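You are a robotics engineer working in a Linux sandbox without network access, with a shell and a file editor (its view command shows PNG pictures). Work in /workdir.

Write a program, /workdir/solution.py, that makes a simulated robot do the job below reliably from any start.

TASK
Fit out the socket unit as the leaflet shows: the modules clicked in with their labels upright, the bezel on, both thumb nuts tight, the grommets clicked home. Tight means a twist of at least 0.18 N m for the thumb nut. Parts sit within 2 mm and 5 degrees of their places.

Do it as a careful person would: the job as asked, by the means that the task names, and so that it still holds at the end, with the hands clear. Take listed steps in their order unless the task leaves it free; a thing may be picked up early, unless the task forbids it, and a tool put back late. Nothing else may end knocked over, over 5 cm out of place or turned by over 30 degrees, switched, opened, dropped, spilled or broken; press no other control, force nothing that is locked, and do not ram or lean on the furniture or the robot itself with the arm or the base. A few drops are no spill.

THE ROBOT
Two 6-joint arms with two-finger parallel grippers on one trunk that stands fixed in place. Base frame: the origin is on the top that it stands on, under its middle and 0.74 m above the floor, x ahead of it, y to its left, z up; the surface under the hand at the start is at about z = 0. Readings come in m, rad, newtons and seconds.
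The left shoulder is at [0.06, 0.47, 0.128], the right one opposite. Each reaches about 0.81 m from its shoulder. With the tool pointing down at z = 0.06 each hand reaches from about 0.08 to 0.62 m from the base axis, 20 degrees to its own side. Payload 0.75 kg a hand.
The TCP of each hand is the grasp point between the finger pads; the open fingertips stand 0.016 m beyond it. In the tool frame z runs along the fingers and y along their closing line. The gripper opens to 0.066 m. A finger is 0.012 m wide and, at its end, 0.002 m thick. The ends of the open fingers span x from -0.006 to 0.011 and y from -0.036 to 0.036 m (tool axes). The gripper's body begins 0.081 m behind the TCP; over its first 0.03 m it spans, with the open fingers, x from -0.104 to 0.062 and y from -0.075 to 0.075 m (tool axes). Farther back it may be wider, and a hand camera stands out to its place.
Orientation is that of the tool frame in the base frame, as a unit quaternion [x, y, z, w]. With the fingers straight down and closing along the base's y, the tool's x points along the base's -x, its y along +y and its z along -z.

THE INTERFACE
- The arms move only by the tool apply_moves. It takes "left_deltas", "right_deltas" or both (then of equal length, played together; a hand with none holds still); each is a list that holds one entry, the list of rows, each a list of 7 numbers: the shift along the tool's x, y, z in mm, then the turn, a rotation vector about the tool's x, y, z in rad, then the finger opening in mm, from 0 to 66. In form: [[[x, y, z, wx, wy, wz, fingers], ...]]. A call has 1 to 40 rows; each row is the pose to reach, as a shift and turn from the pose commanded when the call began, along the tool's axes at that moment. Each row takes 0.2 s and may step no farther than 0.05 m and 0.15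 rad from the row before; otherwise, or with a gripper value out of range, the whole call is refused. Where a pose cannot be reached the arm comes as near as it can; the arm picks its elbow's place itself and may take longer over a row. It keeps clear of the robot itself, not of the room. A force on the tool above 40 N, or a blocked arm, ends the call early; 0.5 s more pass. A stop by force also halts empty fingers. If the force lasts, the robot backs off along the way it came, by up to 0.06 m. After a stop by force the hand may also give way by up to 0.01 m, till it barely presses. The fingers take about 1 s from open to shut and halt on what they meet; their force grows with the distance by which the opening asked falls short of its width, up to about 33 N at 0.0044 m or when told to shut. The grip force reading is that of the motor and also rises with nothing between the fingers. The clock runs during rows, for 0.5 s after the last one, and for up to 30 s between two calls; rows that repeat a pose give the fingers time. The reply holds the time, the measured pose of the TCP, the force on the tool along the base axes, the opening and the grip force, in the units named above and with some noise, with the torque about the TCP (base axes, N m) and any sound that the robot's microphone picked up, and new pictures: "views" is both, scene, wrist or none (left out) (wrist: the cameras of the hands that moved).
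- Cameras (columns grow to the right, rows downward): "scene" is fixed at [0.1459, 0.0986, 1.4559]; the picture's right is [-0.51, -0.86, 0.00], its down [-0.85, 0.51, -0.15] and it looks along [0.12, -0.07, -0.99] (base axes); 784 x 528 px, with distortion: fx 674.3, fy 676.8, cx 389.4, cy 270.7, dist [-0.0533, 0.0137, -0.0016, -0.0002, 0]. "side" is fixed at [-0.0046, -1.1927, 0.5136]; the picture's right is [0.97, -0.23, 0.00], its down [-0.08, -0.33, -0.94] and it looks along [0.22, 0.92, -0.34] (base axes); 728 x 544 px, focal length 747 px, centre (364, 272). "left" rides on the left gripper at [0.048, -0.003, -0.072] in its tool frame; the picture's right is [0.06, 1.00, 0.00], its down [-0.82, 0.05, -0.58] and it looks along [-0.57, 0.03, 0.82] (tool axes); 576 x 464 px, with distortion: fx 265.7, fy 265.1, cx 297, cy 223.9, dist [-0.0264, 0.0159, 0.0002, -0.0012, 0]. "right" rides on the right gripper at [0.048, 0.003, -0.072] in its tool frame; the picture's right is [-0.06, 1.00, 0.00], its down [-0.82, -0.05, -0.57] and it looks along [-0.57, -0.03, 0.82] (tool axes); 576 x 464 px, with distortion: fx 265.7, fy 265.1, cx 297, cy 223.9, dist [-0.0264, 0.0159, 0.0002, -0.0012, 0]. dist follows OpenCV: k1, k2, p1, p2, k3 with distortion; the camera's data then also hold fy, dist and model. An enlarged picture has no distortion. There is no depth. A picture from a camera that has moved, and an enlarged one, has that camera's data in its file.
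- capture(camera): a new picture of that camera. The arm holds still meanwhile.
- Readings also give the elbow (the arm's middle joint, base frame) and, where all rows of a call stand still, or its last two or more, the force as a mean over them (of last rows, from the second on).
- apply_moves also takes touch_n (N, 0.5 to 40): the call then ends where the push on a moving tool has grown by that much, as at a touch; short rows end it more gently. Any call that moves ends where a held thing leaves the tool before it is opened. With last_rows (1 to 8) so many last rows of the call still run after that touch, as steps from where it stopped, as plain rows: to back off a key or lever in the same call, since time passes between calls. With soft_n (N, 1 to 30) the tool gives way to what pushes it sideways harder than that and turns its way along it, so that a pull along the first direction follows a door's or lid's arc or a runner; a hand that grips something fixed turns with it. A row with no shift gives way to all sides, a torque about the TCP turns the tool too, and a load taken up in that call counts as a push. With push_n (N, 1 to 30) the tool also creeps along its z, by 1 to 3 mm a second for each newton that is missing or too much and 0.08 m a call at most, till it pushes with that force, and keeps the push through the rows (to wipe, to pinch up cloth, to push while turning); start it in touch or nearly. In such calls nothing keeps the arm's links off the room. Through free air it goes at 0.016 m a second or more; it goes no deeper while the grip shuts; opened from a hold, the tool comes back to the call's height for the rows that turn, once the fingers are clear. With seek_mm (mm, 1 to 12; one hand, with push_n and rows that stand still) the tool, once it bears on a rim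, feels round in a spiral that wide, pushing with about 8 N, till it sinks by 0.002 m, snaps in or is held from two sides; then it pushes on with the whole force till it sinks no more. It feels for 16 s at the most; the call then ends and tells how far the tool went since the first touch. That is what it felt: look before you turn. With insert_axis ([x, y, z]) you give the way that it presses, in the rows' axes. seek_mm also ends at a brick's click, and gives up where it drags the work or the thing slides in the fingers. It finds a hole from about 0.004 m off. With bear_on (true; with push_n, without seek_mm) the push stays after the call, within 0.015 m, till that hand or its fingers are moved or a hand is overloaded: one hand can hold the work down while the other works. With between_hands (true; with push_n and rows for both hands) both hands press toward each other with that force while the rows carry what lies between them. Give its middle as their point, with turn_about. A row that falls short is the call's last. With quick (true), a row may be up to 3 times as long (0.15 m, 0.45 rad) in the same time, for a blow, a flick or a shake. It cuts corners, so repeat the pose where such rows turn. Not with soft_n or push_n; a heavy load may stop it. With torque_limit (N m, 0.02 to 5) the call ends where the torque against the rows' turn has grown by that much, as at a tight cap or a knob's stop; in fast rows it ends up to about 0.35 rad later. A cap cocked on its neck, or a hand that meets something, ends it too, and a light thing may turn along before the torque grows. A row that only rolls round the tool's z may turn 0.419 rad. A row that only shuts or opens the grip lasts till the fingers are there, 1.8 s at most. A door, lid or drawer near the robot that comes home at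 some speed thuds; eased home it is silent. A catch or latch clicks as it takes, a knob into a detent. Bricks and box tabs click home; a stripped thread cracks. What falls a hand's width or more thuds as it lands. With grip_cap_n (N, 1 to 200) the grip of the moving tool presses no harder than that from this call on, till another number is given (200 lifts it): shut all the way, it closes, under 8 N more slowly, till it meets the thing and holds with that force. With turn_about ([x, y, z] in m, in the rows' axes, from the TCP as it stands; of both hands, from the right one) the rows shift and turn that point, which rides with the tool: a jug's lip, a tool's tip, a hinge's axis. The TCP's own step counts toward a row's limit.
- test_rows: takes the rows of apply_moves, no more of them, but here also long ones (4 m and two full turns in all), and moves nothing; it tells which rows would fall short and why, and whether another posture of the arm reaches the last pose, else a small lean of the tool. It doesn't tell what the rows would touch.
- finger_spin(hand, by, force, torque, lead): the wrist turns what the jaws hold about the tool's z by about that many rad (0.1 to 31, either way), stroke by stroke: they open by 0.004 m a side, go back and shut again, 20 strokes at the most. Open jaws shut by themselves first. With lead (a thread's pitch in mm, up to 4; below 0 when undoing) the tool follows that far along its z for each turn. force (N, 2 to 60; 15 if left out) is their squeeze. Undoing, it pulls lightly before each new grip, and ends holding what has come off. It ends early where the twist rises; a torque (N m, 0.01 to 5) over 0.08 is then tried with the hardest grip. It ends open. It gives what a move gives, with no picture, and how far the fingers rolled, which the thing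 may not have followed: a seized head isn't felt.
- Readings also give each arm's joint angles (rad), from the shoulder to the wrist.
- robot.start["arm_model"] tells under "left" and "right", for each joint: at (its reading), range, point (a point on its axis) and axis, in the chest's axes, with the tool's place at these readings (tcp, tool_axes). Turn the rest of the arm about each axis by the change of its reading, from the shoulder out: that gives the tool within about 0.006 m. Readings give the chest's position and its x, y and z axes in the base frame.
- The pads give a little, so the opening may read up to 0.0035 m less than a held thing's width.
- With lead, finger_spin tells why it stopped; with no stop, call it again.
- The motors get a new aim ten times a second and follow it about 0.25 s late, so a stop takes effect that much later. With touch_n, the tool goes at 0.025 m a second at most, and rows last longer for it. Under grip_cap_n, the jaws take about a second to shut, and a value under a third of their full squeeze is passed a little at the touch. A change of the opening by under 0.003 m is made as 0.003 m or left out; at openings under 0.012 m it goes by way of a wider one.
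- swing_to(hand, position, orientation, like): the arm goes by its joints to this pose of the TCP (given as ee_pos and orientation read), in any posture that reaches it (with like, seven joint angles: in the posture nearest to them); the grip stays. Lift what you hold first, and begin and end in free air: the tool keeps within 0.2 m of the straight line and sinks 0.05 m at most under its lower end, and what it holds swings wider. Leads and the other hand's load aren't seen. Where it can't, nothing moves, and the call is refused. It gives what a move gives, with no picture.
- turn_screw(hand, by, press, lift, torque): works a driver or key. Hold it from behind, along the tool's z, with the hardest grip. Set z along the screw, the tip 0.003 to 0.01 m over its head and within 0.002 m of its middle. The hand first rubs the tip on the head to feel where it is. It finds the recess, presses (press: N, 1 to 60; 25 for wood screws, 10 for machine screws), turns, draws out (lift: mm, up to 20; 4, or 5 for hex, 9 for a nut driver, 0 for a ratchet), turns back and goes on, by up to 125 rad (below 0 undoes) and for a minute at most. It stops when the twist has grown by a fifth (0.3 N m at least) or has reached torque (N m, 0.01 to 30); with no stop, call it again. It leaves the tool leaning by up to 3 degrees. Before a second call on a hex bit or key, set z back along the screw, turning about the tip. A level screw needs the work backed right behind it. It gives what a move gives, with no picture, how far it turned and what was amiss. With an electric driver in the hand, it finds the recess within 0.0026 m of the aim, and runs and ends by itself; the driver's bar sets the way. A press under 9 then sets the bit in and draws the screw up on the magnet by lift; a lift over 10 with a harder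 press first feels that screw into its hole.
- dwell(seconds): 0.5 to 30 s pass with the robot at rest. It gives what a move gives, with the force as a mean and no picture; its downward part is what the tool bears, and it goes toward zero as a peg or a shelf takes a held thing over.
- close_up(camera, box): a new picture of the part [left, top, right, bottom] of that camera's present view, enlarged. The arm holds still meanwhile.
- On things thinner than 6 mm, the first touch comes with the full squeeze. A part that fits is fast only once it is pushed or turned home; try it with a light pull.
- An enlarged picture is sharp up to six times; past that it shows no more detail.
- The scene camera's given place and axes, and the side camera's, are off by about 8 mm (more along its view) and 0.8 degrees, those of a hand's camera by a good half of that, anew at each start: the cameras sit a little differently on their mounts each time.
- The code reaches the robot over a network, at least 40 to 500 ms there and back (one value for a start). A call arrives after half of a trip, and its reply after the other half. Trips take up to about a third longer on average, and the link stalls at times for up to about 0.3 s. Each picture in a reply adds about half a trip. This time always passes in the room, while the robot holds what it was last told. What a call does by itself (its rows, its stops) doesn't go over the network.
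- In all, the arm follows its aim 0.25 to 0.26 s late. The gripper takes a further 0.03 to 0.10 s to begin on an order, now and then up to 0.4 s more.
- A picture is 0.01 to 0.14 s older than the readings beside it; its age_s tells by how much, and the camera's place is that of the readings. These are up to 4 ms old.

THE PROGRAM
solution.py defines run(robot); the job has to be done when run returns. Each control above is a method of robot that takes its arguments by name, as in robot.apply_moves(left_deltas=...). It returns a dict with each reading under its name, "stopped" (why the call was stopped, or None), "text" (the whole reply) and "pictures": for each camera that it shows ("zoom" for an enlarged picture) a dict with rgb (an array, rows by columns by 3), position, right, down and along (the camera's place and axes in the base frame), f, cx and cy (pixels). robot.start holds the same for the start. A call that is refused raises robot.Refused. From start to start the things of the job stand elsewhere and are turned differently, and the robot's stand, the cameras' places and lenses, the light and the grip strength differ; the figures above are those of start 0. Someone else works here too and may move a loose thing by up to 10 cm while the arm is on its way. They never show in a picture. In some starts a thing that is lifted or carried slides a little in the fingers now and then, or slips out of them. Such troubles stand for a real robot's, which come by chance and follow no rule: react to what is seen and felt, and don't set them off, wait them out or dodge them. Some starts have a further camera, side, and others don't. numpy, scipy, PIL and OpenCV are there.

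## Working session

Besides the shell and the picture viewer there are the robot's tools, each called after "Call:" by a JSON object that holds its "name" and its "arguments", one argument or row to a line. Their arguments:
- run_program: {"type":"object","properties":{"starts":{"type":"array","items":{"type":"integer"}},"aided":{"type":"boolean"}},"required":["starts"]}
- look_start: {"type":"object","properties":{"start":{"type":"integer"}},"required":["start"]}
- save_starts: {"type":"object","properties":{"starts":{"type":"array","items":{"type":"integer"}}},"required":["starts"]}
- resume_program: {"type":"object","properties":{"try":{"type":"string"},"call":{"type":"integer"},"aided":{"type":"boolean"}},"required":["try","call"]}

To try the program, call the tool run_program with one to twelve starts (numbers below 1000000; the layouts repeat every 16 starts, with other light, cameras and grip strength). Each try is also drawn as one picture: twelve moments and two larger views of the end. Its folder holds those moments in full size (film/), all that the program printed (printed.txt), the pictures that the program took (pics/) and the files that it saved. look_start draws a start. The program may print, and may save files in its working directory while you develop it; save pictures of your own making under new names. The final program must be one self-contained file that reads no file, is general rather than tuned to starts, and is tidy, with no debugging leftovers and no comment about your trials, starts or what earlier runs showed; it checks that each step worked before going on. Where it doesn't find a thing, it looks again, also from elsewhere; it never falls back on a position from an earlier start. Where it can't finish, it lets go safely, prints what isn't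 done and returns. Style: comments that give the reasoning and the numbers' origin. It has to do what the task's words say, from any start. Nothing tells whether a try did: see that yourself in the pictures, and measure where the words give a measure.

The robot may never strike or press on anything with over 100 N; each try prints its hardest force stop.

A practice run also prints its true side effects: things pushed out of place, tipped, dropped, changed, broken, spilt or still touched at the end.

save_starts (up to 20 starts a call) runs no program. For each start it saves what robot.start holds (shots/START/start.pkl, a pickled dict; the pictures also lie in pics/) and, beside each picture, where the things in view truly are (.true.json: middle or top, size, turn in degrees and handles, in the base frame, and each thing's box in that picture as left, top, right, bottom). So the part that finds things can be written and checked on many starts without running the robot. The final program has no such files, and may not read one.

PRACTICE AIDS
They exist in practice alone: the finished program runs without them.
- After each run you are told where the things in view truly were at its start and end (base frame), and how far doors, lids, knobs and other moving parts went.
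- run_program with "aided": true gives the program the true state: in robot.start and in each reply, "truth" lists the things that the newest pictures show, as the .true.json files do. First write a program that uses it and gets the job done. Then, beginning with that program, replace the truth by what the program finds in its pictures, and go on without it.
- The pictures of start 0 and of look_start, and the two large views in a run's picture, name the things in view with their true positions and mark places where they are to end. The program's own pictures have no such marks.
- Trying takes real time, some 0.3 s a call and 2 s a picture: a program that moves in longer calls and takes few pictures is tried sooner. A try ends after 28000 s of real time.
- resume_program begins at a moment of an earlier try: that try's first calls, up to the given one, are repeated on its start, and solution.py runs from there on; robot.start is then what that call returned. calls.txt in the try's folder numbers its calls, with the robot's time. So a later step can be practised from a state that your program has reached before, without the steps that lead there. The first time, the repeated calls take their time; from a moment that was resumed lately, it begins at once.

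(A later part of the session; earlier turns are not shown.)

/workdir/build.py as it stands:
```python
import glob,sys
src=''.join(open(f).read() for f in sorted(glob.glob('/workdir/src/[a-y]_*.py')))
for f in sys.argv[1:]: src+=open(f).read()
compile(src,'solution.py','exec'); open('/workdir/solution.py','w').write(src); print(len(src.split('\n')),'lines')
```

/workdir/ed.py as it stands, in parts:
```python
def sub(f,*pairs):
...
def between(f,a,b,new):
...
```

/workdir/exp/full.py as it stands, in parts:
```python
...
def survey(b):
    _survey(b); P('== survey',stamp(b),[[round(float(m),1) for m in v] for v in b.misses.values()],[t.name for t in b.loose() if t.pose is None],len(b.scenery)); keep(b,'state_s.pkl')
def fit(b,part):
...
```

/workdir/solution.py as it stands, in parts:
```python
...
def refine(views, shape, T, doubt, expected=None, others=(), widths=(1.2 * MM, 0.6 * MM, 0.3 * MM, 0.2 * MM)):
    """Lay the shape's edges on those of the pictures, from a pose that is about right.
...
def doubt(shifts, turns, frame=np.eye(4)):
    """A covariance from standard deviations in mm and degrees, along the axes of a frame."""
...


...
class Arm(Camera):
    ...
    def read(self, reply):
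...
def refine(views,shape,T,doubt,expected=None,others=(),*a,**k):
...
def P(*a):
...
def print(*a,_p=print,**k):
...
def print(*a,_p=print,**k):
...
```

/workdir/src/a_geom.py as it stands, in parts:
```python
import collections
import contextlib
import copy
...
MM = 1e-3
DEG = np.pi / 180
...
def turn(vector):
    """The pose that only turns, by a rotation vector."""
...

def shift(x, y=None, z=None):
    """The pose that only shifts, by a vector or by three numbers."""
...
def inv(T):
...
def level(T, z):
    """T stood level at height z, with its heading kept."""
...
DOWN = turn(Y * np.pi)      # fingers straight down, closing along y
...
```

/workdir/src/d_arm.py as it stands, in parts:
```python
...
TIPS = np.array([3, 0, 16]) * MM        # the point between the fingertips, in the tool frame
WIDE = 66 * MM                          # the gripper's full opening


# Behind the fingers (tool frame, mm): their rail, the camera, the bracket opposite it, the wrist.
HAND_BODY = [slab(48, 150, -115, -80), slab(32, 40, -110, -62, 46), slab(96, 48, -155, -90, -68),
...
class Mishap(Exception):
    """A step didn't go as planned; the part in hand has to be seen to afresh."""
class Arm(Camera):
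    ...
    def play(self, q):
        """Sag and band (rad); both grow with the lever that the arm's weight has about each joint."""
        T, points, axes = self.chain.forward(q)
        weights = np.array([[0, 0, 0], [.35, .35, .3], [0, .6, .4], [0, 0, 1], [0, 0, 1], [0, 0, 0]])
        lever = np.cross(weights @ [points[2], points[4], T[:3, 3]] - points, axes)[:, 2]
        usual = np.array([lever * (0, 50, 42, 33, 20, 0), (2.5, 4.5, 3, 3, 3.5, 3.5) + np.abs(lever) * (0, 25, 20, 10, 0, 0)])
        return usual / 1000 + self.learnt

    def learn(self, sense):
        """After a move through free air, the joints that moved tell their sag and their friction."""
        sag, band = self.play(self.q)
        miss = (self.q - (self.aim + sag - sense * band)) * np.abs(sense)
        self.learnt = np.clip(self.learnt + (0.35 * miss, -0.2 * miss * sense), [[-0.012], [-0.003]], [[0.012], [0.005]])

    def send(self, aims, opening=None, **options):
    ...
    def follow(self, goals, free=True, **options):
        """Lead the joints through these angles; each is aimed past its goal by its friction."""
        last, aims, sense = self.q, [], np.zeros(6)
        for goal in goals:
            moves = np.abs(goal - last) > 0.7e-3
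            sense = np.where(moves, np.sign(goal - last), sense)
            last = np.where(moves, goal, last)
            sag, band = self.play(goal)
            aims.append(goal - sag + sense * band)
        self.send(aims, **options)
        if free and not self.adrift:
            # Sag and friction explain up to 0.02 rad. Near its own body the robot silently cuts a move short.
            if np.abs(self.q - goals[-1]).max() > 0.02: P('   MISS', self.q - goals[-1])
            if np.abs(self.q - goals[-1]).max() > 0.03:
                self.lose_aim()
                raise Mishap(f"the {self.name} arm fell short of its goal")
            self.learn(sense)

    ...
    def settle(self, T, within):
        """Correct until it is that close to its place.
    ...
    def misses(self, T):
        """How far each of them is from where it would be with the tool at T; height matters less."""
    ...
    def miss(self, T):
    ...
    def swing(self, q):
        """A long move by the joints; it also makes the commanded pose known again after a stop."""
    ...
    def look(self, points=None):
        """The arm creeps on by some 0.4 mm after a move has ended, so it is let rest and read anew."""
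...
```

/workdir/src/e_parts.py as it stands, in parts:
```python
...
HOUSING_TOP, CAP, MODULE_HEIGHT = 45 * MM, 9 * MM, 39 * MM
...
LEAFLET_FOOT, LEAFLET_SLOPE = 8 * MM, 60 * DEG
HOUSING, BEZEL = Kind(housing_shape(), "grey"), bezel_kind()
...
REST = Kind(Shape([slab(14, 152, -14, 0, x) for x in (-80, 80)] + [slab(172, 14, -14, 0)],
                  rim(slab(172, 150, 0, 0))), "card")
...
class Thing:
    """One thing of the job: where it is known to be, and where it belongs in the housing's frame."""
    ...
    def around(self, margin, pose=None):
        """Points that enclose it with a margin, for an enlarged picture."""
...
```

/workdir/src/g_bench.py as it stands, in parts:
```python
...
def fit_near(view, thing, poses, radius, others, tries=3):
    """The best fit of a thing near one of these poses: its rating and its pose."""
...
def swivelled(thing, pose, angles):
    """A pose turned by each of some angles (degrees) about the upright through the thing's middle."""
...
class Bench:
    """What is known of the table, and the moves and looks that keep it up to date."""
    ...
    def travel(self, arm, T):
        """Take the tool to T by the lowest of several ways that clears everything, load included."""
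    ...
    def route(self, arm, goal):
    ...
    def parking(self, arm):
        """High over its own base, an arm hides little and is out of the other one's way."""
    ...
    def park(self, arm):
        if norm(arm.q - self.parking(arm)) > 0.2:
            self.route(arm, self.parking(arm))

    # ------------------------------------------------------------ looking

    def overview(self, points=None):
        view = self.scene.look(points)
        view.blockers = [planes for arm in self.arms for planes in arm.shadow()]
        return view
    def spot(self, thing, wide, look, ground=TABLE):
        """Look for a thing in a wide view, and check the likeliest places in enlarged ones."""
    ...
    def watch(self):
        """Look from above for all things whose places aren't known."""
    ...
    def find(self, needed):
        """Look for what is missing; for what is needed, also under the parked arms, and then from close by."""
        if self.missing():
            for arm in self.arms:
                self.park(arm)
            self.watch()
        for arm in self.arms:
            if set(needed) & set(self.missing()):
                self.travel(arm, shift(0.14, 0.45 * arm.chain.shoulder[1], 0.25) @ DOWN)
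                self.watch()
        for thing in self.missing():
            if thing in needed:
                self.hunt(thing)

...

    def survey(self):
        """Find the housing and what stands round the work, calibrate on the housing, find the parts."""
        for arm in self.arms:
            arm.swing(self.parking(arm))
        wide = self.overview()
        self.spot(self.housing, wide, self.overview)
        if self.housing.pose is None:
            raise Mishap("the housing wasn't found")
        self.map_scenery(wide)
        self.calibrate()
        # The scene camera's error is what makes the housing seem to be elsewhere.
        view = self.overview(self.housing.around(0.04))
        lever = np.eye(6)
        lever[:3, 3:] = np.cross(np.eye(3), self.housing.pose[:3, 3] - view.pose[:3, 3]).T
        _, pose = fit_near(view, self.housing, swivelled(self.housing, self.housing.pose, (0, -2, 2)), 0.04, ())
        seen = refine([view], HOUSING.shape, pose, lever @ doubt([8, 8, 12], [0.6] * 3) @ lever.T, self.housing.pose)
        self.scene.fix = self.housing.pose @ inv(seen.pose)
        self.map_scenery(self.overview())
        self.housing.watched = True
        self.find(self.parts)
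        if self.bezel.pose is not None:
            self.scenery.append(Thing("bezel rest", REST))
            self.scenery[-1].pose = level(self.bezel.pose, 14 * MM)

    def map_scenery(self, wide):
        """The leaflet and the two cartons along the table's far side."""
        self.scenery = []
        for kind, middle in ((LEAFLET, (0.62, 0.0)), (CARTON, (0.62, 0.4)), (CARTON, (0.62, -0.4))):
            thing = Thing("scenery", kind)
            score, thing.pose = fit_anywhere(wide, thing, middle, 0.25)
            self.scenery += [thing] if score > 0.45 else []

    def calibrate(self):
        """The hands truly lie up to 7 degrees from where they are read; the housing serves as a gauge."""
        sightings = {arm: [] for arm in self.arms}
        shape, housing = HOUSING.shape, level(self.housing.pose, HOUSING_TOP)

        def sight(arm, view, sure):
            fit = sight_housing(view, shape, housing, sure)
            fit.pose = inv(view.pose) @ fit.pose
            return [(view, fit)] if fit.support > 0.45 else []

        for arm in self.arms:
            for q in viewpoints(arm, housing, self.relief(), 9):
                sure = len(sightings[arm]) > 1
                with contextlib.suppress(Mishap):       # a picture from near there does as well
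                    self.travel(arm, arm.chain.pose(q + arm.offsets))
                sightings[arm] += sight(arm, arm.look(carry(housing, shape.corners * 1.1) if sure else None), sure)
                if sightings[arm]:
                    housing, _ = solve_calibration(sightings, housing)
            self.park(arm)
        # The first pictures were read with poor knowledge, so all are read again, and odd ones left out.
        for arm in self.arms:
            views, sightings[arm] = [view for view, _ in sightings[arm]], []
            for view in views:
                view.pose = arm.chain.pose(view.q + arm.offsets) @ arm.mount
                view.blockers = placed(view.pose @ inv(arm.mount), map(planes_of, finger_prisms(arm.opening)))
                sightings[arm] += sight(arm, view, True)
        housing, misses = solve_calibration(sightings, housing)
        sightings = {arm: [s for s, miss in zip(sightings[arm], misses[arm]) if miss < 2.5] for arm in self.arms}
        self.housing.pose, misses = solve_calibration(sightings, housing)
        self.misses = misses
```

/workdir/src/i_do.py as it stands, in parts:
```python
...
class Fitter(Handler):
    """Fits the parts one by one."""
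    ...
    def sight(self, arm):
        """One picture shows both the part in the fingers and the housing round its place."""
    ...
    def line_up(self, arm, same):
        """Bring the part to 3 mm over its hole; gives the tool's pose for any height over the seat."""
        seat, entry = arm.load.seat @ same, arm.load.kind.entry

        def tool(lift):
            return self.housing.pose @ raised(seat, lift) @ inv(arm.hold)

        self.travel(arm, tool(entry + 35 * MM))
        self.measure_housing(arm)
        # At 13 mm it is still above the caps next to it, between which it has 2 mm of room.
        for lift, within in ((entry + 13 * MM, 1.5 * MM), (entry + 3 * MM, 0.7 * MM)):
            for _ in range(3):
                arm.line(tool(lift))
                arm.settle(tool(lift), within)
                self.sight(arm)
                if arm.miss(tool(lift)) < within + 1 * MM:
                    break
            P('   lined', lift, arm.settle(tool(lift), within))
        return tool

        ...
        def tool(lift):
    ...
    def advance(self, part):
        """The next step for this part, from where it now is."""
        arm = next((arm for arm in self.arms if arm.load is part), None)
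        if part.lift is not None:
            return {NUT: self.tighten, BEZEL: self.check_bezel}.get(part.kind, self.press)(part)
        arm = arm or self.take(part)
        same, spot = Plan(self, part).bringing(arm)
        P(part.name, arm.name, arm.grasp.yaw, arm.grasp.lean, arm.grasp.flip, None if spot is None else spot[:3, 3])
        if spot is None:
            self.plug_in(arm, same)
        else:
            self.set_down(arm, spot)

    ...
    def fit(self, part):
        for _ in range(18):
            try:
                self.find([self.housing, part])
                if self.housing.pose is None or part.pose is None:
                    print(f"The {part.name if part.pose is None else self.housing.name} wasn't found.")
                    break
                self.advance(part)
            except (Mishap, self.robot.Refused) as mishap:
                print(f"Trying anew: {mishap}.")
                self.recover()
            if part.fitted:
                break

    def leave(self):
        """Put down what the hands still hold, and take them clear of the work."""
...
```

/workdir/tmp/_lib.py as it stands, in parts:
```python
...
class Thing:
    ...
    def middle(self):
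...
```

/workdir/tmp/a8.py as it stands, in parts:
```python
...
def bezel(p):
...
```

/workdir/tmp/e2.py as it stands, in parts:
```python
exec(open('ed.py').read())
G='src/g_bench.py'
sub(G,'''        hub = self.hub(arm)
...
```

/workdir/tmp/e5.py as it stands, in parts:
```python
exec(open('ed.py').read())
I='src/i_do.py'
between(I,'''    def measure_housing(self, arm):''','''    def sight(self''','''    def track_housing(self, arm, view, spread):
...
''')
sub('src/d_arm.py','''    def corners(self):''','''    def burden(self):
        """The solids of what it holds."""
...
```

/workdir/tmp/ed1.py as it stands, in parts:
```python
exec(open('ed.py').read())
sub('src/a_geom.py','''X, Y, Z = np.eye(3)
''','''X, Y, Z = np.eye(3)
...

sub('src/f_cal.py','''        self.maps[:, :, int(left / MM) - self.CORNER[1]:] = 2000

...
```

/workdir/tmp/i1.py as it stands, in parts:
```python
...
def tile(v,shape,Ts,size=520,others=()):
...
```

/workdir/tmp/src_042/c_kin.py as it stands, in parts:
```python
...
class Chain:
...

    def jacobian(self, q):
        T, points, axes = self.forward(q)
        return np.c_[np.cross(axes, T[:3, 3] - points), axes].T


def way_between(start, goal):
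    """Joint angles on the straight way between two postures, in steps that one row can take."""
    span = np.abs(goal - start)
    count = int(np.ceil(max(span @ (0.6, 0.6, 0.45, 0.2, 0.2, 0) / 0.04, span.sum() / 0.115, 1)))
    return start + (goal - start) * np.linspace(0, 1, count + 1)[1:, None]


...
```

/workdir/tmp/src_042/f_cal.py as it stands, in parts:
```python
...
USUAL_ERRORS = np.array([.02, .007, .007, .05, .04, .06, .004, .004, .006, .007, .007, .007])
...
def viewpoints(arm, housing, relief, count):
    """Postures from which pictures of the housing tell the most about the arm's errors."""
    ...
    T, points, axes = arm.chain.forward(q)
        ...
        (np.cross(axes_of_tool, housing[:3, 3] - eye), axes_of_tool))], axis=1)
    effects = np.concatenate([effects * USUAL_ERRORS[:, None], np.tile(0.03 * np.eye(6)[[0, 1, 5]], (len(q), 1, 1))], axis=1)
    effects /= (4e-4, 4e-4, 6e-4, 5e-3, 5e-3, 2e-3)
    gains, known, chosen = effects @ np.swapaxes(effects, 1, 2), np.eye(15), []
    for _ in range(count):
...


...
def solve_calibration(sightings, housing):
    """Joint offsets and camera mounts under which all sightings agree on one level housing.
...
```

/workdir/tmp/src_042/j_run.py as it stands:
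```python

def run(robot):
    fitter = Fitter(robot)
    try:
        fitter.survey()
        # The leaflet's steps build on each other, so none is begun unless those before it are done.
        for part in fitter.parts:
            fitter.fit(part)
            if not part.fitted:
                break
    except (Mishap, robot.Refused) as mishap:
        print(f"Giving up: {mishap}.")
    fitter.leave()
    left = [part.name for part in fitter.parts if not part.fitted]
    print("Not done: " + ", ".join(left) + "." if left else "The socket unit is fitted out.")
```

```bash
cd /workdir; cat src/e_parts.py; cat ed.py; python -m pyflakes --version; python -m pylint --version; python -m pycodestyle --version
```

```text
# ---------------------------------------------------------------- the parts (as measured, in mm)

HOUSING_TOP, CAP, MODULE_HEIGHT = 45 * MM, 9 * MM, 39 * MM
BIG_BAYS = [(x, 23.5) for x in (-46, 0, 46)]
SMALL_BAYS = [(23 * (k - 2.5), -23.5) for k in range(6)]
STUDS = [(-100, -32), (100, -32)]
CABLE_HOLES = [(-100, 26), (100, 26)]


class Grasp:
    """The tool's pose in a part's frame, and the width between the fingers.

    The fingers close along the part's y turned by yaw (or, endwise, along its z), lean about that
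    line, and have the middle of their tips at the anchor. Flipped, the hand is turned half round.
    """

    def __init__(self, anchor, width, yaw, lean, flip, endwise=False, cost=0.0):
        self.width, self.lean, self.cost = width * MM, lean, cost + endwise; self.yaw, self.flip = yaw, flip
        self.pose = (shift(np.multiply(anchor, MM)) @ turn(Z * yaw * DEG) @ turn(X * endwise * np.pi / 2)
                     @ turn(Y * lean * DEG) @ DOWN @ turn(Z * flip * np.pi) @ shift(-TIPS))


def grasps_round(widths, depth, height, past=0):
    """Grasps from all round a part; widths gives, for each yaw, its width at the top and at the foot.

    Coming from the side, the fingertips reach past a round part's axis, so that it can't squirt out.
    """
    grasps = []
    for yaw, (top, foot) in widths.items():
        for lean, flip in itertools.product((0, 12, 22, 32, 48, 57, 62, 90, 122, 150, 180), (0, 1)):
            # The lower corner of a leaning fingertip, 6 mm from its middle, keeps to the depth.
            x, z = (0, -depth + 6 * np.sin(lean * DEG)) if lean < 40 else (-past, -min(depth - 1, height / 3))
            z, width = (z, top) if lean < 110 else (min(8 - height, -height / 3), foot)
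            grasps += [Grasp((side * x * (lean < 180), 0, z), width, yaw, side * lean, flip)
                       for side in (1, -1)[:1 + (0 < lean < 180)]]
    return grasps


def grasps_endwise(height, leans):
    """Where its sides are hemmed in, a lying part can be fetched out by its face and its foot."""
    return [Grasp((0, 0, -height / 2), height, 0, lean, flip, endwise=True) for lean in leans for flip in (0, 1)]


class Kind:
    """A shape with its telling colour, the ways it can rest on the table and the ways to hold it.

    rests are poses over the table's origin, upright first. After a turn about its z by the
    period (degrees) its outline is the same, and after one by each of `same` the whole part is.
    entry is how far above its seat it first meets its bay, hole or stud, perch how far above it
    it then comes to rest by its weight, and pushes are the ways to set the fingertips on or round it.
    """

    def __init__(self, shape, colour, tips=(), period=360, same=(0,), grasps=(), lift=0.0,
                 entry=0.0, perch=0.0, pushes=()):
        self.shape, self.colour, self.period, self.grasps = shape, colour, period, list(grasps)
        self.entry, self.perch, self.pushes = entry * MM, perch * MM, pushes
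        self.same = [turn(Z * angle * DEG) for angle in same]
        self.rests = [raised(self.grounded(turn(np.multiply(vector, DEG))), lift) for vector in ((0, 0, 0), *tips)]

    def grounded(self, R):
        """The pose with that turn in which it touches the table, its middle over the origin."""
        x, y, _ = carry(R, self.shape.middle)
        return shift(-x, -y, -carry(R, self.shape.corners)[:, 2].min()) @ R

    def tumbled(self):
        """Many poses in which it may have come to lie after a fall; a large flat thing only tilts."""
        if len(self.rests) == 1:
            return [self.grounded(turn(np.r_[RANDOM.normal(0, 0.1, 2), 0]) @ turn(Z * angle * DEG))
                    for angle in np.arange(0, 360, 0.6)]
        count = 200 if self.period == 1 else 1200       # one of them is within some 12 degrees of any turn
        return [self.grounded(turn(v)) for v in Rotation.from_quat(RANDOM.normal(size=(count, 4))).as_rotvec()]

    def rested(self, T):
        """The nearest pose in which it would truly rest on the table."""
        rest = max(self.rests, key=lambda rest: rest[2, :3] @ T[2, :3])
        M = T[:3, :3] @ rest[:3, :3].T
        x, y, _ = carry(T, self.shape.middle)
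        return shift(x, y, 0) @ turn(Z * np.arctan2(M[1, 0] - M[0, 1], M[0, 0] + M[1, 1])) @ rest

    def askew(self, T):
        """Whether a part leans or lies on something, by more than a camera's errors can make it seem."""
        way = gap(self.rested(T), T)
        return bool(self.grasps) and (abs(way[2]) > 7 * MM or norm(way[3:]) > 6 * DEG)

    def settled(self, T):
        """How it truly lies, if it is seen at T."""
        return T if self.askew(T) else self.rested(T)

    def headings(self, rest, step):
        """That rest at all headings that look different."""
        span = self.period if abs(rest[2, 2]) > 0.9 else 360
        return [turn(Z * angle * DEG) @ rest for angle in np.arange(0, span, step)]


def housing_shape():
    """Its origin is the middle of its top, and y points to the row of big bays."""
    box = slab(250, 124, -45, 0)
    edges = edges_of(box)
    for place in CABLE_HOLES:
        edges += rim(drum(24.5, 0, -0.7, *place, sides=16))
    for place in BIG_BAYS + SMALL_BAYS:
        edges += rim(slab(42.5 if place in BIG_BAYS else 19.5, 41.5, 0, -0.7, *place))
    ends = np.array([(x, y, 0) for x in (-119, -80, 80, 119) for y in (-54, -18, 2, 54)]) * MM
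    holes = np.array([(x, y + 4 * k, 0) for x, y in CABLE_HOLES + SMALL_BAYS for k in (-1, 0, 1)]) * MM
    studs = [drum(6, 0, 20, *place, sides=8) for place in STUDS]
    shape = Shape([box, *studs], edges, [("grey", ends), ("dark", holes)], step=5 * MM)
    shape.solids[0] = planes_of(slab(250, 124, -45, -2))        # so as not to hide the bevelled mouths
    return shape


def pushes_on(opening, yaws):
    return [Grasp((0, 0, 0), opening, yaw, 0, flip) for yaw in yaws for flip in (0, 1)]


def module_kind(width, colour, pushes, marks=(), face=(), same=(0,)):
    """A cap on a body that is 3.3 mm narrower; the origin is the middle of the face."""
    cap, body = slab(width, 44.8, -8.9, 0), slab(width - 3.3, 41.5, -39, -8.9)
    paint = [*face, ("glossy" if face else colour, skin(cap, 5 * MM)), ("glossy", skin(body, 9 * MM))]
    shape = Shape([cap, body], edges_of(cap) + edges_of(body)[4:] + list(marks), paint)
    grasps = grasps_round({0: (44.8, 41.5), 90: (width, width - 3.3)}, 8, 39)
    if not face:        # never by the switch's rocker
        grasps += grasps_endwise(39, range(0, 360, 15))
    # Lying on a side, it rests on the cap's edge and the body's foot, 3 degrees from level.
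    return Kind(shape, colour, [(0, 87, 0), (87, 0, 0), (180, 0, 0)], 180, same, grasps,
                entry=30, perch=11, pushes=pushes)


def nut_kind():
    body, faces = drum(28, -12.2, -1.5), drum(26.2, -14, 0)
    shape = Shape([np.vstack([body, faces])], edges_of(body) + edges_of(faces) + edges_of(drum(6.4, -14, 0, sides=10)),
                  [("brass", (skin(body, 5 * MM) + Z * 1.5 * MM) * (1, 1, 1.31))])
    grasps = grasps_round({0: (28, 28)}, 10, 14, past=3) + grasps_endwise(14, (0, 15))
    kind = Kind(shape, "brass", [(0, 90, 0)], 1, range(0, 360, 30), grasps,
                entry=11, perch=6, pushes=pushes_on(38, range(0, 180, 30)))
    kind.same += [T @ shift(0, 0, -14 * MM) @ turn(X * np.pi) for T in kind.same]       # both faces are alike
    return kind


def grommet_kind():
    flange, top, stem = drum(33.9, -8.2, -1.3), drum(32.2, -1, 0), drum(23.3, -28, -8.2)
    edges = edges_of(flange) + rim(top) + rim(drum(15.5, 0, 0, sides=12)) + rim(drum(23.3, 0, -27))
    shape = Shape([np.vstack([flange, top[24:]]), stem], edges,
                  [("dark", np.vstack([skin(drum(33.9, -8.2, 0), 6 * MM), skin(stem, 8 * MM)]))])
    # It lies at 75 degrees; laid down at 88, which takes a smaller turn from upside down, it tips there.
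    grasps = grasps_round({0: (33.9, 23.3)}, 8, 28, past=3) + grasps_endwise(28, (0, 15))
    return Kind(shape, "dark", [(0, 75, 0), (0, 88, 0), (180, 0, 0)], 1, range(0, 360, 30), grasps,
                entry=20, perch=1, pushes=pushes_on(20, range(0, 180, 30)))


def bezel_kind():
    rails = ([slab(260, 21, -8, 0, 0, side * 57.5) for side in (-1, 1)]
             + [slab(60.5, 136, -8, 0, side * 99.75, 0) for side in (-1, 1)])
    edges = edges_of(slab(260, 136, -8, 0)) + edges_of(slab(139, 93.8, -8, 0))
    for hole, stud in zip(CABLE_HOLES, STUDS):
        edges += rim(drum(24.9, 0, 0, *hole, sides=16)) + rim(drum(7, 0, 0, *stud, sides=8))
    # The mirror images of the cable holes are solid, which tells its two ends apart.
    spots = [(x, y, 0) for x in (-121, -80, -40, 0, 40, 80, 121) for y in (-57, 57)]
    spots += [(x + k, -22, 0) for x, _ in CABLE_HOLES for k in (-7, 0, 7)]
    shape = Shape(rails, edges, [("light", np.array(spots) * MM)], step=5 * MM)
    # Only the long rails (21 mm) can be held. Its rest is 14 mm high, and its lowest millimetre is bevelled.
    # Where it has fallen onto something flat, the fingertips have to make do with half of its thickness.
    grasps = [Grasp((x, side * 57.5, -depth + 6 * np.sin(abs(lean) * DEG)), 21, 0, lean, flip, cost=cost)
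              for depth, cost in ((7.3, 0), (4.2, 2.5)) for x in (0, -20, 20) for side in (-1, 1)
              for lean in (0, -12, 12, -22, 22, -32, 32) for flip in (0, 1)]
    return Kind(shape, "light", grasps=grasps, lift=15 * MM, entry=19, pushes=pushes_on(WIDE / MM, range(0, 180, 30)))


def leaflet_shape():
    """A 420 x 297 mm sheet that leans back on a stand; the origin is under the middle of its lower edge."""
    lean = shift(0, 0, LEAFLET_FOOT) @ turn(X * LEAFLET_SLOPE)
    sheet = carry(lean, slab(420, 297, -2, 0, 0, 148.5))
    border = carry(lean, np.array([(x, y, 0) for x in np.linspace(-206, 206, 9) for y in (4, 293)]) * MM)
    shape = Shape([np.vstack([sheet, sheet * (1, 1, 0)])], rim(sheet), [("light", border)], step=8 * MM)
    shape.prisms = [carry(lean, slab(420, 15, -60, 0, 0, y)) for y in range(7, 300, 15)]     # a ramp in steps
    return shape


def carton_shape():
    box = slab(260, 200, -106, 0)
    return Shape([box], edges_of(box) + rim(slab(260, 50, 0, 0))[::2], [("card", skin(box, 40 * MM))], step=8 * MM)


LEAFLET_FOOT, LEAFLET_SLOPE = 8 * MM, 60 * DEG
HOUSING, BEZEL = Kind(housing_shape(), "grey"), bezel_kind()
NUT, GROMMET = nut_kind(), grommet_kind()
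LEAFLET, CARTON = Kind(leaflet_shape(), "light"), Kind(carton_shape(), "card", period=180)
REST = Kind(Shape([slab(14, 152, -14, 0, x) for x in (-80, 80)] + [slab(172, 14, -14, 0)],
                  rim(slab(172, 150, 0, 0))), "card")
MAINS = module_kind(45.3, "light", pushes_on(20, range(0, 180, 30)), rim(drum(38, 0, 0)), same=(0, 180))
# The fingers pass the switch's rocker, which mustn't be pressed, by 4 mm on either side.
SWITCH = module_kind(45.3, "red", pushes_on(37.5, [90]), rim(slab(29.5, 21.4, 0, 0, 0, -5.2)),
                     [("red", np.array([(x, y, 0) for x in (-10, -3, 3, 10) for y in (-12, -8, -3, 2)]) * MM)])
SWITCH.period = 360
LABELLED = {"green": "charging", "orange": "laptop", "purple": "video",
            "blue": "blue network", "yellow": "yellow network", "pink": "audio"}


class Thing:
    """One thing of the job: where it is known to be, and where it belongs in the housing's frame."""

    def __init__(self, name, kind, place=None, top=0.0):
        self.name, self.kind, self.shape, self.place = name, kind, kind.shape, place
        self.seat = None if place is None else shift(*np.multiply(place, MM), top)
        self.pose = None            # None while it has to be looked for
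        self.last = None            # where it was when it got lost
        self.lift = None            # once it has been put into its place: how far it stands over its seat
        self.clicked = self.fitted = False
        self.watched = False        # whether the scene camera has seen it where it is
        self.known = False          # whether it is known just how it lies, and which way round
        self.tried = collections.Counter()      # for an arm and a grasp, what their failures add to their cost

    def solids(self):
        return placed(self.pose, self.shape.solids)

    def middle(self):
        return carry(self.pose, self.shape.middle)

    def has_room(self, pose, solids):
        """Whether it could lie there; if not, what was seen is one of the other things."""
        middle, thickness = carry(pose, self.shape.middle), np.ptp(self.shape.corners, axis=0).min()
        return min(distance(middle, planes) for planes in solids) > thickness / 4

    def lose(self, where=None):
        self.last = self.middle() if where is None else where
        self.pose, self.known, self.watched = None, False, False

    def around(self, margin, pose=None):
        """Points that enclose it with a margin, for an enlarged picture."""
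        corners = carry(self.pose if pose is None else pose, self.shape.corners)
        return np.vstack([corners + step for step in cube(0, margin)])


def parts_list():
    """The parts in the order of the leaflet's steps; every label is to be on the side of the big bays."""
    return ([Thing("first mains module", MAINS, BIG_BAYS[0], CAP),
             Thing("second mains module", MAINS, BIG_BAYS[1], CAP),
             Thing("switch module", SWITCH, BIG_BAYS[2], CAP)]
            + [Thing(name + " module", module_kind(22.3, colour, pushes_on(28, [0])), bay, CAP)
               for (colour, name), bay in zip(LABELLED.items(), SMALL_BAYS)]
            + [Thing("bezel", BEZEL, (0, 0), 9 * MM)]
            + [Thing(name + " thumb nut", NUT, stud, 23 * MM) for name, stud in zip(("first", "second"), STUDS)]
            + [Thing(name + " grommet", GROMMET, hole, 17 * MM)
               for name, hole in zip(("first", "second"), CABLE_HOLES)])
def sub(f,*pairs):
    s=open(f).read()
    for a,b in zip(pairs[::2],pairs[1::2]):
        assert a in s,(f,a); s=s.replace(a,b)
    open(f,'w').write(s)
def between(f,a,b,new):
    s=open(f).read(); i=s.index(a); j=s.index(b,i) if b else len(s); open(f,'w').write(s[:i]+new+s[j:])
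python3.13: No module named pyflakes
python3.13: No module named pylint
python3.13: No module named pycodestyle
```

```bash
cd /workdir; ls runs/042_start91 | grep -v dbg; grep -h '== survey' runs/04[2]_*/out.txt runs/03[56]_*/out.txt | sed 's/== survey//' | cut -c1-200; sed -n 1,60p runs/042_start91/printed.txt | cut -c1-220
```

```text
calls.txt
film
film.png
log.pkl
out.txt
pics
printed.txt
solution.py
state0.pkl
state1.pkl
state10.pkl
state11.pkl
state12.pkl
state13.pkl
state2.pkl
state3.pkl
state4.pkl
state5.pkl
state6.pkl
state7.pkl
state8.pkl
state9.pkl
state_s.pkl
 call 104 t=240 wall=308 cpu=47 [[0.9, 0.5, 1.4, 2.3, 2.1, 2.4, 0.7, 1.9], [0.7, 0.8, 0.7, 0.4, 0.9, 1.9, 1.9, 1.5]] [] 4
 call 99 t=232 wall=324 cpu=50 [[0.8, 1.6, 1.6, 0.5, 1.0, 0.9, 2.3, 2.1], [0.8, 1.0, 1.3, 0.8, 0.6, 0.9, 2.1, 1.5, 1.6]] [] 4
 call 98 t=217 wall=274 cpu=47 [[1.0, 1.3, 1.4, 1.6, 0.9, 0.8, 0.6, 2.4], [1.0, 1.1, 1.8, 1.7, 1.5, 2.3, 1.5]] [] 4
 call 97 t=251 wall=311 cpu=46 [[1.5, 0.6, 1.9, 1.1, 2.1, 1.5, 0.9, 2.4, 0.7], [1.3, 1.1, 1.1, 1.7, 1.4, 1.4]] [] 4
 call 101 t=229 wall=317 cpu=48 [[1.8, 1.7, 1.3, 0.5, 1.1, 2.3, 1.4, 1.9, 1.2], [1.5, 0.9, 1.0, 1.0, 1.0, 1.2, 2.0, 1.3, 0.9]] [] 4
 call 99 t=256 wall=317 cpu=48 [[1.2, 0.3, 1.0, 0.5, 0.5, 0.9, 1.8, 0.8, 1.2], [1.6, 0.6, 1.1, 1.3, 1.5, 2.1, 1.2, 0.9, 1.2]] [] 4
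 call 100 t=214 wall=319 cpu=51 [[2.3, 0.9, 1.7, 0.9, 2.4, 1.1], [0.9, 1.5, 1.5, 1.8, 2.2, 1.6, 2.0]] [] 4
 call 103 t=237 wall=330 cpu=50 [[0.7, 0.9, 1.6, 0.7, 0.7, 0.8, 0.8, 1.1, 1.1], [0.9, 0.5, 0.8, 0.7, 0.5, 0.8, 1.4, 1.6, 1.2]] [] 4
 call 104 t=243 wall=329 cpu=52 [[1.3, 0.6, 2.2, 0.9, 1.1, 2.3, 2.0, 1.6, 0.5], [2.0, 0.6, 1.1, 0.5, 2.0, 0.7, 1.5, 1.4, 1.5]] [] 4
 call 170 t=495 wall=697 cpu=163 [[1.3, 1.1, 1.3, 1.4, 1.7, 0.3, 0.3, 1.5], [2.1, 0.4, 1.0, 2.0, 1.4, 1.4, 0.9, 1.3, 1.9]] [] 4
 call 102 t=235 wall=278 cpu=45 [[0.8, 1.2, 1.5, 0.8, 0.8, 0.7, 1.1, 1.8, 0.9], [1.0, 1.3, 0.8, 0.9, 1.0, 0.9, 2.3, 2.4, 2.4]] [] 4
 call 444 t=1405 wall=1493 cpu=480 [[0.6, 1.3, 0.5, 0.8, 1.5, 0.8, 0.9, 2.3], [0.7, 0.6, 0.9, 1.9, 0.6, 0.7, 0.9, 1.0]] ['second mains module'] 4
 call 102 t=233 wall=197 cpu=39 [[1.2, 0.9, 1.7, 1.1, 1.5, 0.7, 2.1, 1.0, 0.7], [2.3, 2.2, 2.1, 1.9, 1.9, 1.5, 1.7, 1.2, 0.9]] [] 4
 call 105 t=239 wall=208 cpu=39 [[1.7, 1.2, 2.0, 1.6, 1.2, 2.3, 1.6, 1.2, 1.2], [1.2, 1.4, 0.9, 2.5, 0.9, 1.2, 0.8, 2.1]] [] 4
 call 100 t=220 wall=205 cpu=40 [[1.5, 1.4, 1.0, 0.7, 2.5, 0.5, 1.6, 1.2], [1.9, 0.9, 0.8, 1.0, 1.0, 0.8, 1.2, 1.4, 0.8]] [] 4
 call 130 t=317 wall=219 cpu=39 [[1.3, 1.8, 0.8, 1.8, 2.2, 2.0, 1.3], [1.5, 0.8, 1.9, 1.7, 1.8, 0.7, 1.2, 1.5, 1.1]] [] 4
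 call 104 t=230 wall=196 cpu=38 [[1.3, 0.9, 1.4, 1.1, 0.8, 1.1, 1.3, 1.2], [1.7, 0.7, 2.1, 2.5, 0.7]] [] 4
 call 106 t=250 wall=208 cpu=41 [[2.2, 1.0, 1.2, 0.6, 1.5, 2.4, 1.1, 2.5], [0.9, 1.5, 1.1, 1.4, 1.9, 1.6, 0.8, 1.7, 1.4]] [] 4
 call 101 t=221 wall=200 cpu=39 [[1.1, 1.0, 0.7, 2.0, 1.5, 1.7, 1.3, 0.9, 1.3], [0.7, 1.0, 1.6, 0.6, 0.9, 1.8, 1.3, 0.9, 1.8]] [] 4
 call 102 t=241 wall=204 cpu=39 [[1.8, 0.6, 0.6, 0.9, 0.7, 0.8, 1.8], [0.9, 0.7, 1.4, 0.7, 1.3, 0.8, 1.4, 0.6, 1.2]] [] 4
 call 100 t=262 wall=260 cpu=43 [[2.5, 1.2, 1.9, 2.1, 2.0, 0.9], [2.5, 1.7, 1.5, 0.9, 2.0, 1.7, 1.3, 1.9]] [] 4
 call 107 t=287 wall=274 cpu=44 [[1.6, 0.3, 2.0, 1.9, 0.7, 2.2, 1.7, 1.0, 1.0], [0.8, 0.8, 0.6, 0.6, 1.8, 0.5, 1.1, 2.1]] [] 4
 call 103 t=253 wall=267 cpu=47 [[0.7, 1.5, 0.8, 0.6, 0.9, 0.9, 1.3, 0.2], [1.3, 0.9, 1.0, 1.3, 0.5, 2.0, 0.7, 0.5, 2.1]] [] 4
 call 106 t=251 wall=261 cpu=46 [[1.4, 0.8, 1.1, 2.6, 1.8, 0.6, 1.5, 0.5], [1.1, 0.8, 1.0, 2.2, 0.9, 1.4, 2.0, 1.3]] [] 4
 call 142 t=321 wall=290 cpu=53 [[2.6, 1.6, 1.8, 1.8, 1.8, 2.0, 1.3], [1.5, 1.3, 1.0, 1.2, 1.2, 1.0, 1.7, 1.7, 2.0]] [] 4
 call 104 t=261 wall=273 cpu=47 [[2.1, 1.1, 1.0, 0.6, 1.8, 1.2, 1.5, 1.3, 1.3], [1.4, 1.3, 0.3, 0.8, 1.3, 0.8, 1.2, 0.9, 1.7]] [] 4
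 call 152 t=360 wall=295 cpu=55 [[1.8, 0.9, 2.2, 1.0, 1.4, 1.2, 1.7, 0.7, 0.8], [1.3, 0.8, 0.9, 0.6, 1.3, 1.4, 0.6, 1.0]] [] 4
 call 98 t=229 wall=258 cpu=44 [[1.1, 1.0, 1.6, 1.1, 1.6, 2.1, 1.3, 1.8, 1.9], [1.1, 1.1, 1.3, 0.6, 1.2, 1.4, 1.0, 1.8, 1.0]] [] 4
 call 100 t=226 wall=251 cpu=44 [[1.9, 1.0, 0.4, 1.1, 1.8, 1.7, 0.6, 0.9], [1.2, 1.3, 1.7, 1.7, 1.3, 1.0, 1.1, 2.2, 1.2]] [] 4
 call 103 t=262 wall=256 cpu=42 [[0.9, 1.2, 1.4, 0.2, 0.8, 1.7], [2.1, 0.7, 1.7, 0.8, 1.5, 0.9, 1.0, 0.9, 1.8]] [] 4
The socket unit is fitted out.
```

```bash
cd /workdir; cat > tmp/unused.py <<'E'
import ast,sys,re,collections
src=open(sys.argv[1]).read(); t=ast.parse(src)
uses=collections.Counter()
for n in ast.walk(t):
    if isinstance(n,ast.Name) and isinstance(n.ctx,ast.Load): uses[n.id]+=1
    if isinstance(n,ast.Attribute) and isinstance(n.ctx,ast.Load): uses[n.attr]+=1
defs=set()
for n in ast.walk(t):
    if isinstance(n,(ast.FunctionDef,ast.ClassDef)): defs.add(n.name)
    if isinstance(n,ast.Name) and isinstance(n.ctx,ast.Store): defs.add(n.id)
    if isinstance(n,ast.Attribute) and isinstance(n.ctx,ast.Store): defs.add(n.attr)
    if isinstance(n,(ast.Import,ast.ImportFrom)): defs|={a.asname or a.name for a in n.names}
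print('unused:',[d for d in defs if not uses[d]])
for f in ast.walk(t):
    if isinstance(f,ast.FunctionDef):
        st={n.id for n in ast.walk(f) if isinstance(n,ast.Name) and isinstance(n.ctx,ast.Store)}|{a.arg for a in f.args.args}
        ld={n.id for n in ast.walk(f) if isinstance(n,ast.Name) and isinstance(n.ctx,ast.Load)}
        if st-ld-{'_','self'}: print(f.name,st-ld-{'_','self'})
import builtins
allargs={a.arg for f in ast.walk(t) if isinstance(f,(ast.FunctionDef,ast.Lambda)) for a in f.args.args+[x for x in (f.args.vararg,f.args.kwarg) if x]}|{h.name for h in ast.walk(t) if isinstance(h,ast.ExceptHandler)}
print('undefined:',{n.id for n in ast.walk(t) if isinstance(n,ast.Name) and isinstance(n.ctx,ast.Load)}-defs-allargs-set(dir(builtins)))
for i,l in enumerate(src.split('\n')):
    if len(l)>120 or l!=l.rstrip(): print(i+1,len(l),l[:100])
E
python build.py; python tmp/unused.py solution.py; grep -n '\.place\b' solution.py
```

```text
2201 lines
unused: ['MODULE_HEIGHT', 'run', '_', 'jacobian']
sight {'arm'}
undefined: {'P', 'sound'}
680 126         usual = np.array([lever * (0, 50, 42, 33, 20, 0), (2.5, 4.5, 3, 3, 3.5, 3.5) + np.abs(lever)
687 121         self.learnt = np.clip(self.learnt + (0.35 * miss, -0.2 * miss * sense), [[-0.012], [-0.003]]
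1196 125     effects = np.concatenate([effects * USUAL_ERRORS[:, None], np.tile(0.03 * np.eye(6)[[0, 1, 5]], 
2111 132             P('   stroke', gap(work, arm.pose)[:3] * 1000, arm.force, arm.opening, arm.twist, arm.q[
1056:        self.name, self.kind, self.shape, self.place = name, kind, kind.shape, place
```

```bash
cd /workdir; cp -r src tmp/src_046; cat > tmp/e1.py <<'E'
exec(open('ed.py').read())
sub('src/a_geom.py','import collections\n','''"""Fits out the socket unit: nine modules, the bezel, two thumb nuts and two grommets, in the leaflet's order.

Things are found by laying their measured shapes on the pictures' edges and colours. The hands are
first calibrated on the housing. Each part is then measured from close by, taken (and, if it lies on
its side or out of reach, set down and taken anew), led to its place by pictures that show both it
and the housing, and clicked or screwed home. A step that fails raises Mishap, and the part is seen
to afresh from wherever it then is. Lengths are in metres, unless a name or a comment says otherwise.
"""
import collections
''')
between('src/c_kin.py','\n    def jacobian','\n\ndef way_between','')
sub('src/d_arm.py','''        usual = np.array([lever * (0, 50, 42, 33, 20, 0), (2.5, 4.5, 3, 3, 3.5, 3.5) + np.abs(lever) * (0, 25, 20, 10, 0, 0)])
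        return usual / 1000 + self.learnt
''','''        sag = lever * (0, 50, 42, 33, 20, 0)        # mrad, as fitted to where the joints come to rest
        band = (2.5, 4.5, 3, 3, 3.5, 3.5) + np.abs(lever) * (0, 25, 20, 10, 0, 0)
        return np.array([sag, band]) / 1000 + self.learnt
''','''        self.learnt = np.clip(self.learnt + (0.35 * miss, -0.2 * miss * sense), [[-0.012], [-0.003]], [[0.012], [0.005]])
''','''        learnt = self.learnt + (0.35 * miss, -0.2 * miss * sense)
        self.learnt = np.clip(learnt, [[-0.012], [-0.003]], [[0.012], [0.005]])
''',"            if np.abs(self.q - goals[-1]).max() > 0.02: P('   MISS', self.q - goals[-1])\n","",
'''full opening


# Behind''','''full opening
# Behind''')
sub('src/e_parts.py','HOUSING_TOP, CAP, MODULE_HEIGHT = 45 * MM, 9 * MM, 39 * MM','HOUSING_TOP = 45 * MM       # over the table\nCAP = 9 * MM                # how far a seated module stands over the housing',
'; self.yaw, self.flip = yaw, flip','',
'self.name, self.kind, self.shape, self.place = name, kind, kind.shape, place','self.name, self.kind, self.shape = name, kind, kind.shape',
'''    lean = shift(0, 0, LEAFLET_FOOT) @ turn(X * LEAFLET_SLOPE)''','''    lean = shift(0, 0, 8 * MM) @ turn(X * 60 * DEG)''','LEAFLET_FOOT, LEAFLET_SLOPE = 8 * MM, 60 * DEG\n','')
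sub('src/f_cal.py','''    effects = np.concatenate([effects * USUAL_ERRORS[:, None], np.tile(0.03 * np.eye(6)[[0, 1, 5]], (len(q), 1, 1))], axis=1)
''','''    own = np.tile(0.03 * np.eye(6)[[0, 1, 5]], (len(q), 1, 1))      # its place and heading are unknown too
    effects = np.concatenate([effects * USUAL_ERRORS[:, None], own], axis=1)
''')
between('src/g_bench.py','    def survey(self):','    def map_scenery','''    def survey(self):
        """Find the housing and what stands round the work, calibrate on the housing, find the parts."""
        for arm in self.arms:
            arm.swing(self.parking(arm))
        if not any(self.find_housing() and self.calibrate() for _ in range(3)):
            raise Mishap("the hands couldn't be calibrated on the housing")
        # The scene camera's error is what makes the housing seem to be elsewhere.
        view = self.overview(self.housing.around(0.04))
        lever = np.eye(6)
        lever[:3, 3:] = np.cross(np.eye(3), self.housing.pose[:3, 3] - view.pose[:3, 3]).T
        _, pose = fit_near(view, self.housing, swivelled(self.housing, self.housing.pose, (0, -2, 2)), 0.04, ())
        seen = refine([view], HOUSING.shape, pose, lever @ doubt([8, 8, 12], [0.6] * 3) @ lever.T, self.housing.pose)
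        self.scene.fix = self.housing.pose @ inv(seen.pose)
        self.map_scenery(self.overview())
        self.housing.watched = True
        self.find(self.parts)
        if self.bezel.pose is not None:
            self.scenery.append(Thing("bezel rest", REST))
            self.scenery[-1].pose = level(self.bezel.pose, 14 * MM)

    def find_housing(self):
        """Look from above and, failing that, with each hand's camera from high over the table."""
        wide, self.housing.pose = self.overview(), None
        self.map_scenery(wide)
        self.spot(self.housing, wide, self.overview)
        for arm in self.arms:
            if self.housing.pose is None:
                self.travel(arm, shift(0.25, 0.2 * arm.chain.shoulder[1], 0.25) @ DOWN)
                self.spot(self.housing, arm.look(), arm.look)
                self.park(arm)
        return self.housing.pose is not None

''')
sub('src/g_bench.py','''        """The hands truly lie up to 7 degrees from where they are read; the housing serves as a gauge."""
''','''        """The hands truly lie up to 7 degrees from where they are read; the housing serves as a gauge.

        Tells whether each hand has had enough pictures that agree; two would just fix its twelve errors.
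        """
''','''        def sight(arm, view, sure):''','''        def sight(view, sure):''','sight(arm, arm.look(carry','sight(arm.look(carry','sight(arm, view, True)','sight(view, True)',
'''        sightings = {arm: [s for s, miss in zip(sightings[arm], misses[arm]) if miss < 2.5] for arm in self.arms}
        self.housing.pose, misses = solve_calibration(sightings, housing)
        self.misses = misses
''','''        for arm in misses:
            sightings[arm] = [sighting for sighting, miss in zip(sightings[arm], misses[arm]) if miss < 2.5]
        P('   calibration', *misses.values())
        self.housing.pose, _ = solve_calibration(sightings, housing)
        return all(len(agreeing) >= 4 for agreeing in sightings.values())
''')
sub('src/i_do.py',"            P('   lined', lift, arm.settle(tool(lift), within))\n","            arm.settle(tool(lift), within)\n            P('   lined', lift, arm.miss(tool(lift)))\n",
"arm.grasp.yaw, arm.grasp.lean, arm.grasp.flip,","part.kind.grasps.index(arm.grasp), arm.grasp.lean,",
'''            except (Mishap, self.robot.Refused) as mishap:
                print(f"Trying anew''','''            except (Mishap, self.robot.Refused, np.linalg.LinAlgError) as mishap:
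                print(f"Trying anew''')
between('src/j_run.py','def run(robot):',None,'''def run(robot):
    fitter = Fitter(robot)
    try:
        fitter.survey()
        # The leaflet's steps build on each other, so none is begun unless those before it are done.
        for part in fitter.parts:
            fitter.fit(part)
            if not part.fitted:
                break
    except (Mishap, robot.Refused) as mishap:
        print(f"Giving up: {mishap}.")
    finally:
        fitter.leave()
        left = [part.name for part in fitter.parts if not part.fitted]
        print("Not done: " + ", ".join(left) + "." if left else "The socket unit is fitted out.")
''')
sub('exp/full.py',"[[round(float(m),1) for m in v] for v in b.misses.values()],","")
open('build.py','w').write('''import glob,sys,re
src=''.join(open(f).read() for f in sorted(glob.glob('/workdir/src/[a-y]_*.py')))
if len(sys.argv)==1: src=re.sub(r'(?m)^ +P\\(.*\\n','',src)
for f in sys.argv[1:]: src+=open(f).read()
compile(src,'solution.py','exec'); open('/workdir/solution.py','w').write(src); print(len(src.split('\\n')),'lines')
''')
E
python tmp/e1.py && python build.py && python tmp/unused.py solution.py; grep -n "P(" src/*.py | cut -c1-170; grep -n -B3 -A3 "def way_between" solution.py
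```

```text
2206 lines
unused: ['_', 'run']
undefined: set()
src/g_bench.py:383:        P('   calibration', *misses.values())
src/i_do.py:21:    P('   face', part.name, float(right), float(wrong))
src/i_do.py:76:        P('   grip', arm.opening, grasp.width)
src/i_do.py:116:        P('   set down', gap(tool, arm.pose) * 1000, arm.force)
src/i_do.py:149:            P('   twists', np.array(twists))
src/i_do.py:151:    P('   twists', np.array(twists))
src/i_do.py:205:            P('   lined', lift, arm.miss(tool(lift)))
src/i_do.py:211:        P('   lower', lift, gap(tool(0), arm.pose) * 1000, arm.force)
src/i_do.py:236:            P('   seek', offset * 1000, arm.force, sound(arm.reply))
src/i_do.py:247:        P('   in', (corners - part.shape.corners)[:, 2].max() * 1000)
src/i_do.py:264:        P('   proud', np.array([(f.support, gap(seat, f.pose)[2] * 1000) for f in fits]).ravel())
src/i_do.py:327:                P('   press', arm.name, force, gap(tool(0), arm.pose) * 1000, arm.force, sound(arm.reply))
src/i_do.py:364:            P('   stroke', gap(work, arm.pose)[:3] * 1000, arm.force, arm.opening, arm.twist, arm.q[5], low, high, sound(arm.reply))
src/i_do.py:382:        P(part.name, arm.name, part.kind.grasps.index(arm.grasp), arm.grasp.lean, None if spot is None else spot[:3, 3])
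600-                         np.arctan2(M[..., 0, 1], M[..., 0, 2])], axis=-1)
601-
602-
603:def way_between(start, goal):
604-    """Joint angles on the straight way between two postures, in steps that one row can take."""
605-    span = np.abs(goal - start)
606-    count = int(np.ceil(max(span @ (0.6, 0.6, 0.45, 0.2, 0.2, 0) / 0.04, span.sum() / 0.115, 1)))
```

```bash
cd /workdir; cat > tmp/e2.py <<'E'
exec(open('ed.py').read())
sub('src/g_bench.py','''            self.route(arm, self.parking(arm))

''','''            self.route(arm, self.parking(arm))

    def step_aside(self, arm):
        """Next to the pole, an arm bares what it hides when parked, and its camera faces the table's middle."""
        self.travel(arm, shift(0.14, 0.45 * arm.chain.shoulder[1], 0.25) @ DOWN)

''','''                self.travel(arm, shift(0.14, 0.45 * arm.chain.shoulder[1], 0.25) @ DOWN)
                self.watch()''','''                self.step_aside(arm)
                self.watch()''','''                self.travel(arm, shift(0.25, 0.2 * arm.chain.shoulder[1], 0.25) @ DOWN)
''','''                self.step_aside(arm)
''',"with each hand's camera from high over the table.","with each hand's camera.")
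E
python tmp/e2.py; cat > exp/blind.py <<'E'
_spot=Bench.spot
def spot(b,thing,wide,look,*a):
    if thing is b.housing and not getattr(b,'blinded',0): b.blinded=1; return
    _spot(b,thing,wide,look,*a)
    if thing is b.housing: P('HOUSING',None if thing.pose is None else thing.pose[:3,3]*1000)
Bench.spot=spot
E
python build.py exp/devkit.py exp/full.py exp/jam.py exp/blind.py
```

```text
2370 lines
```

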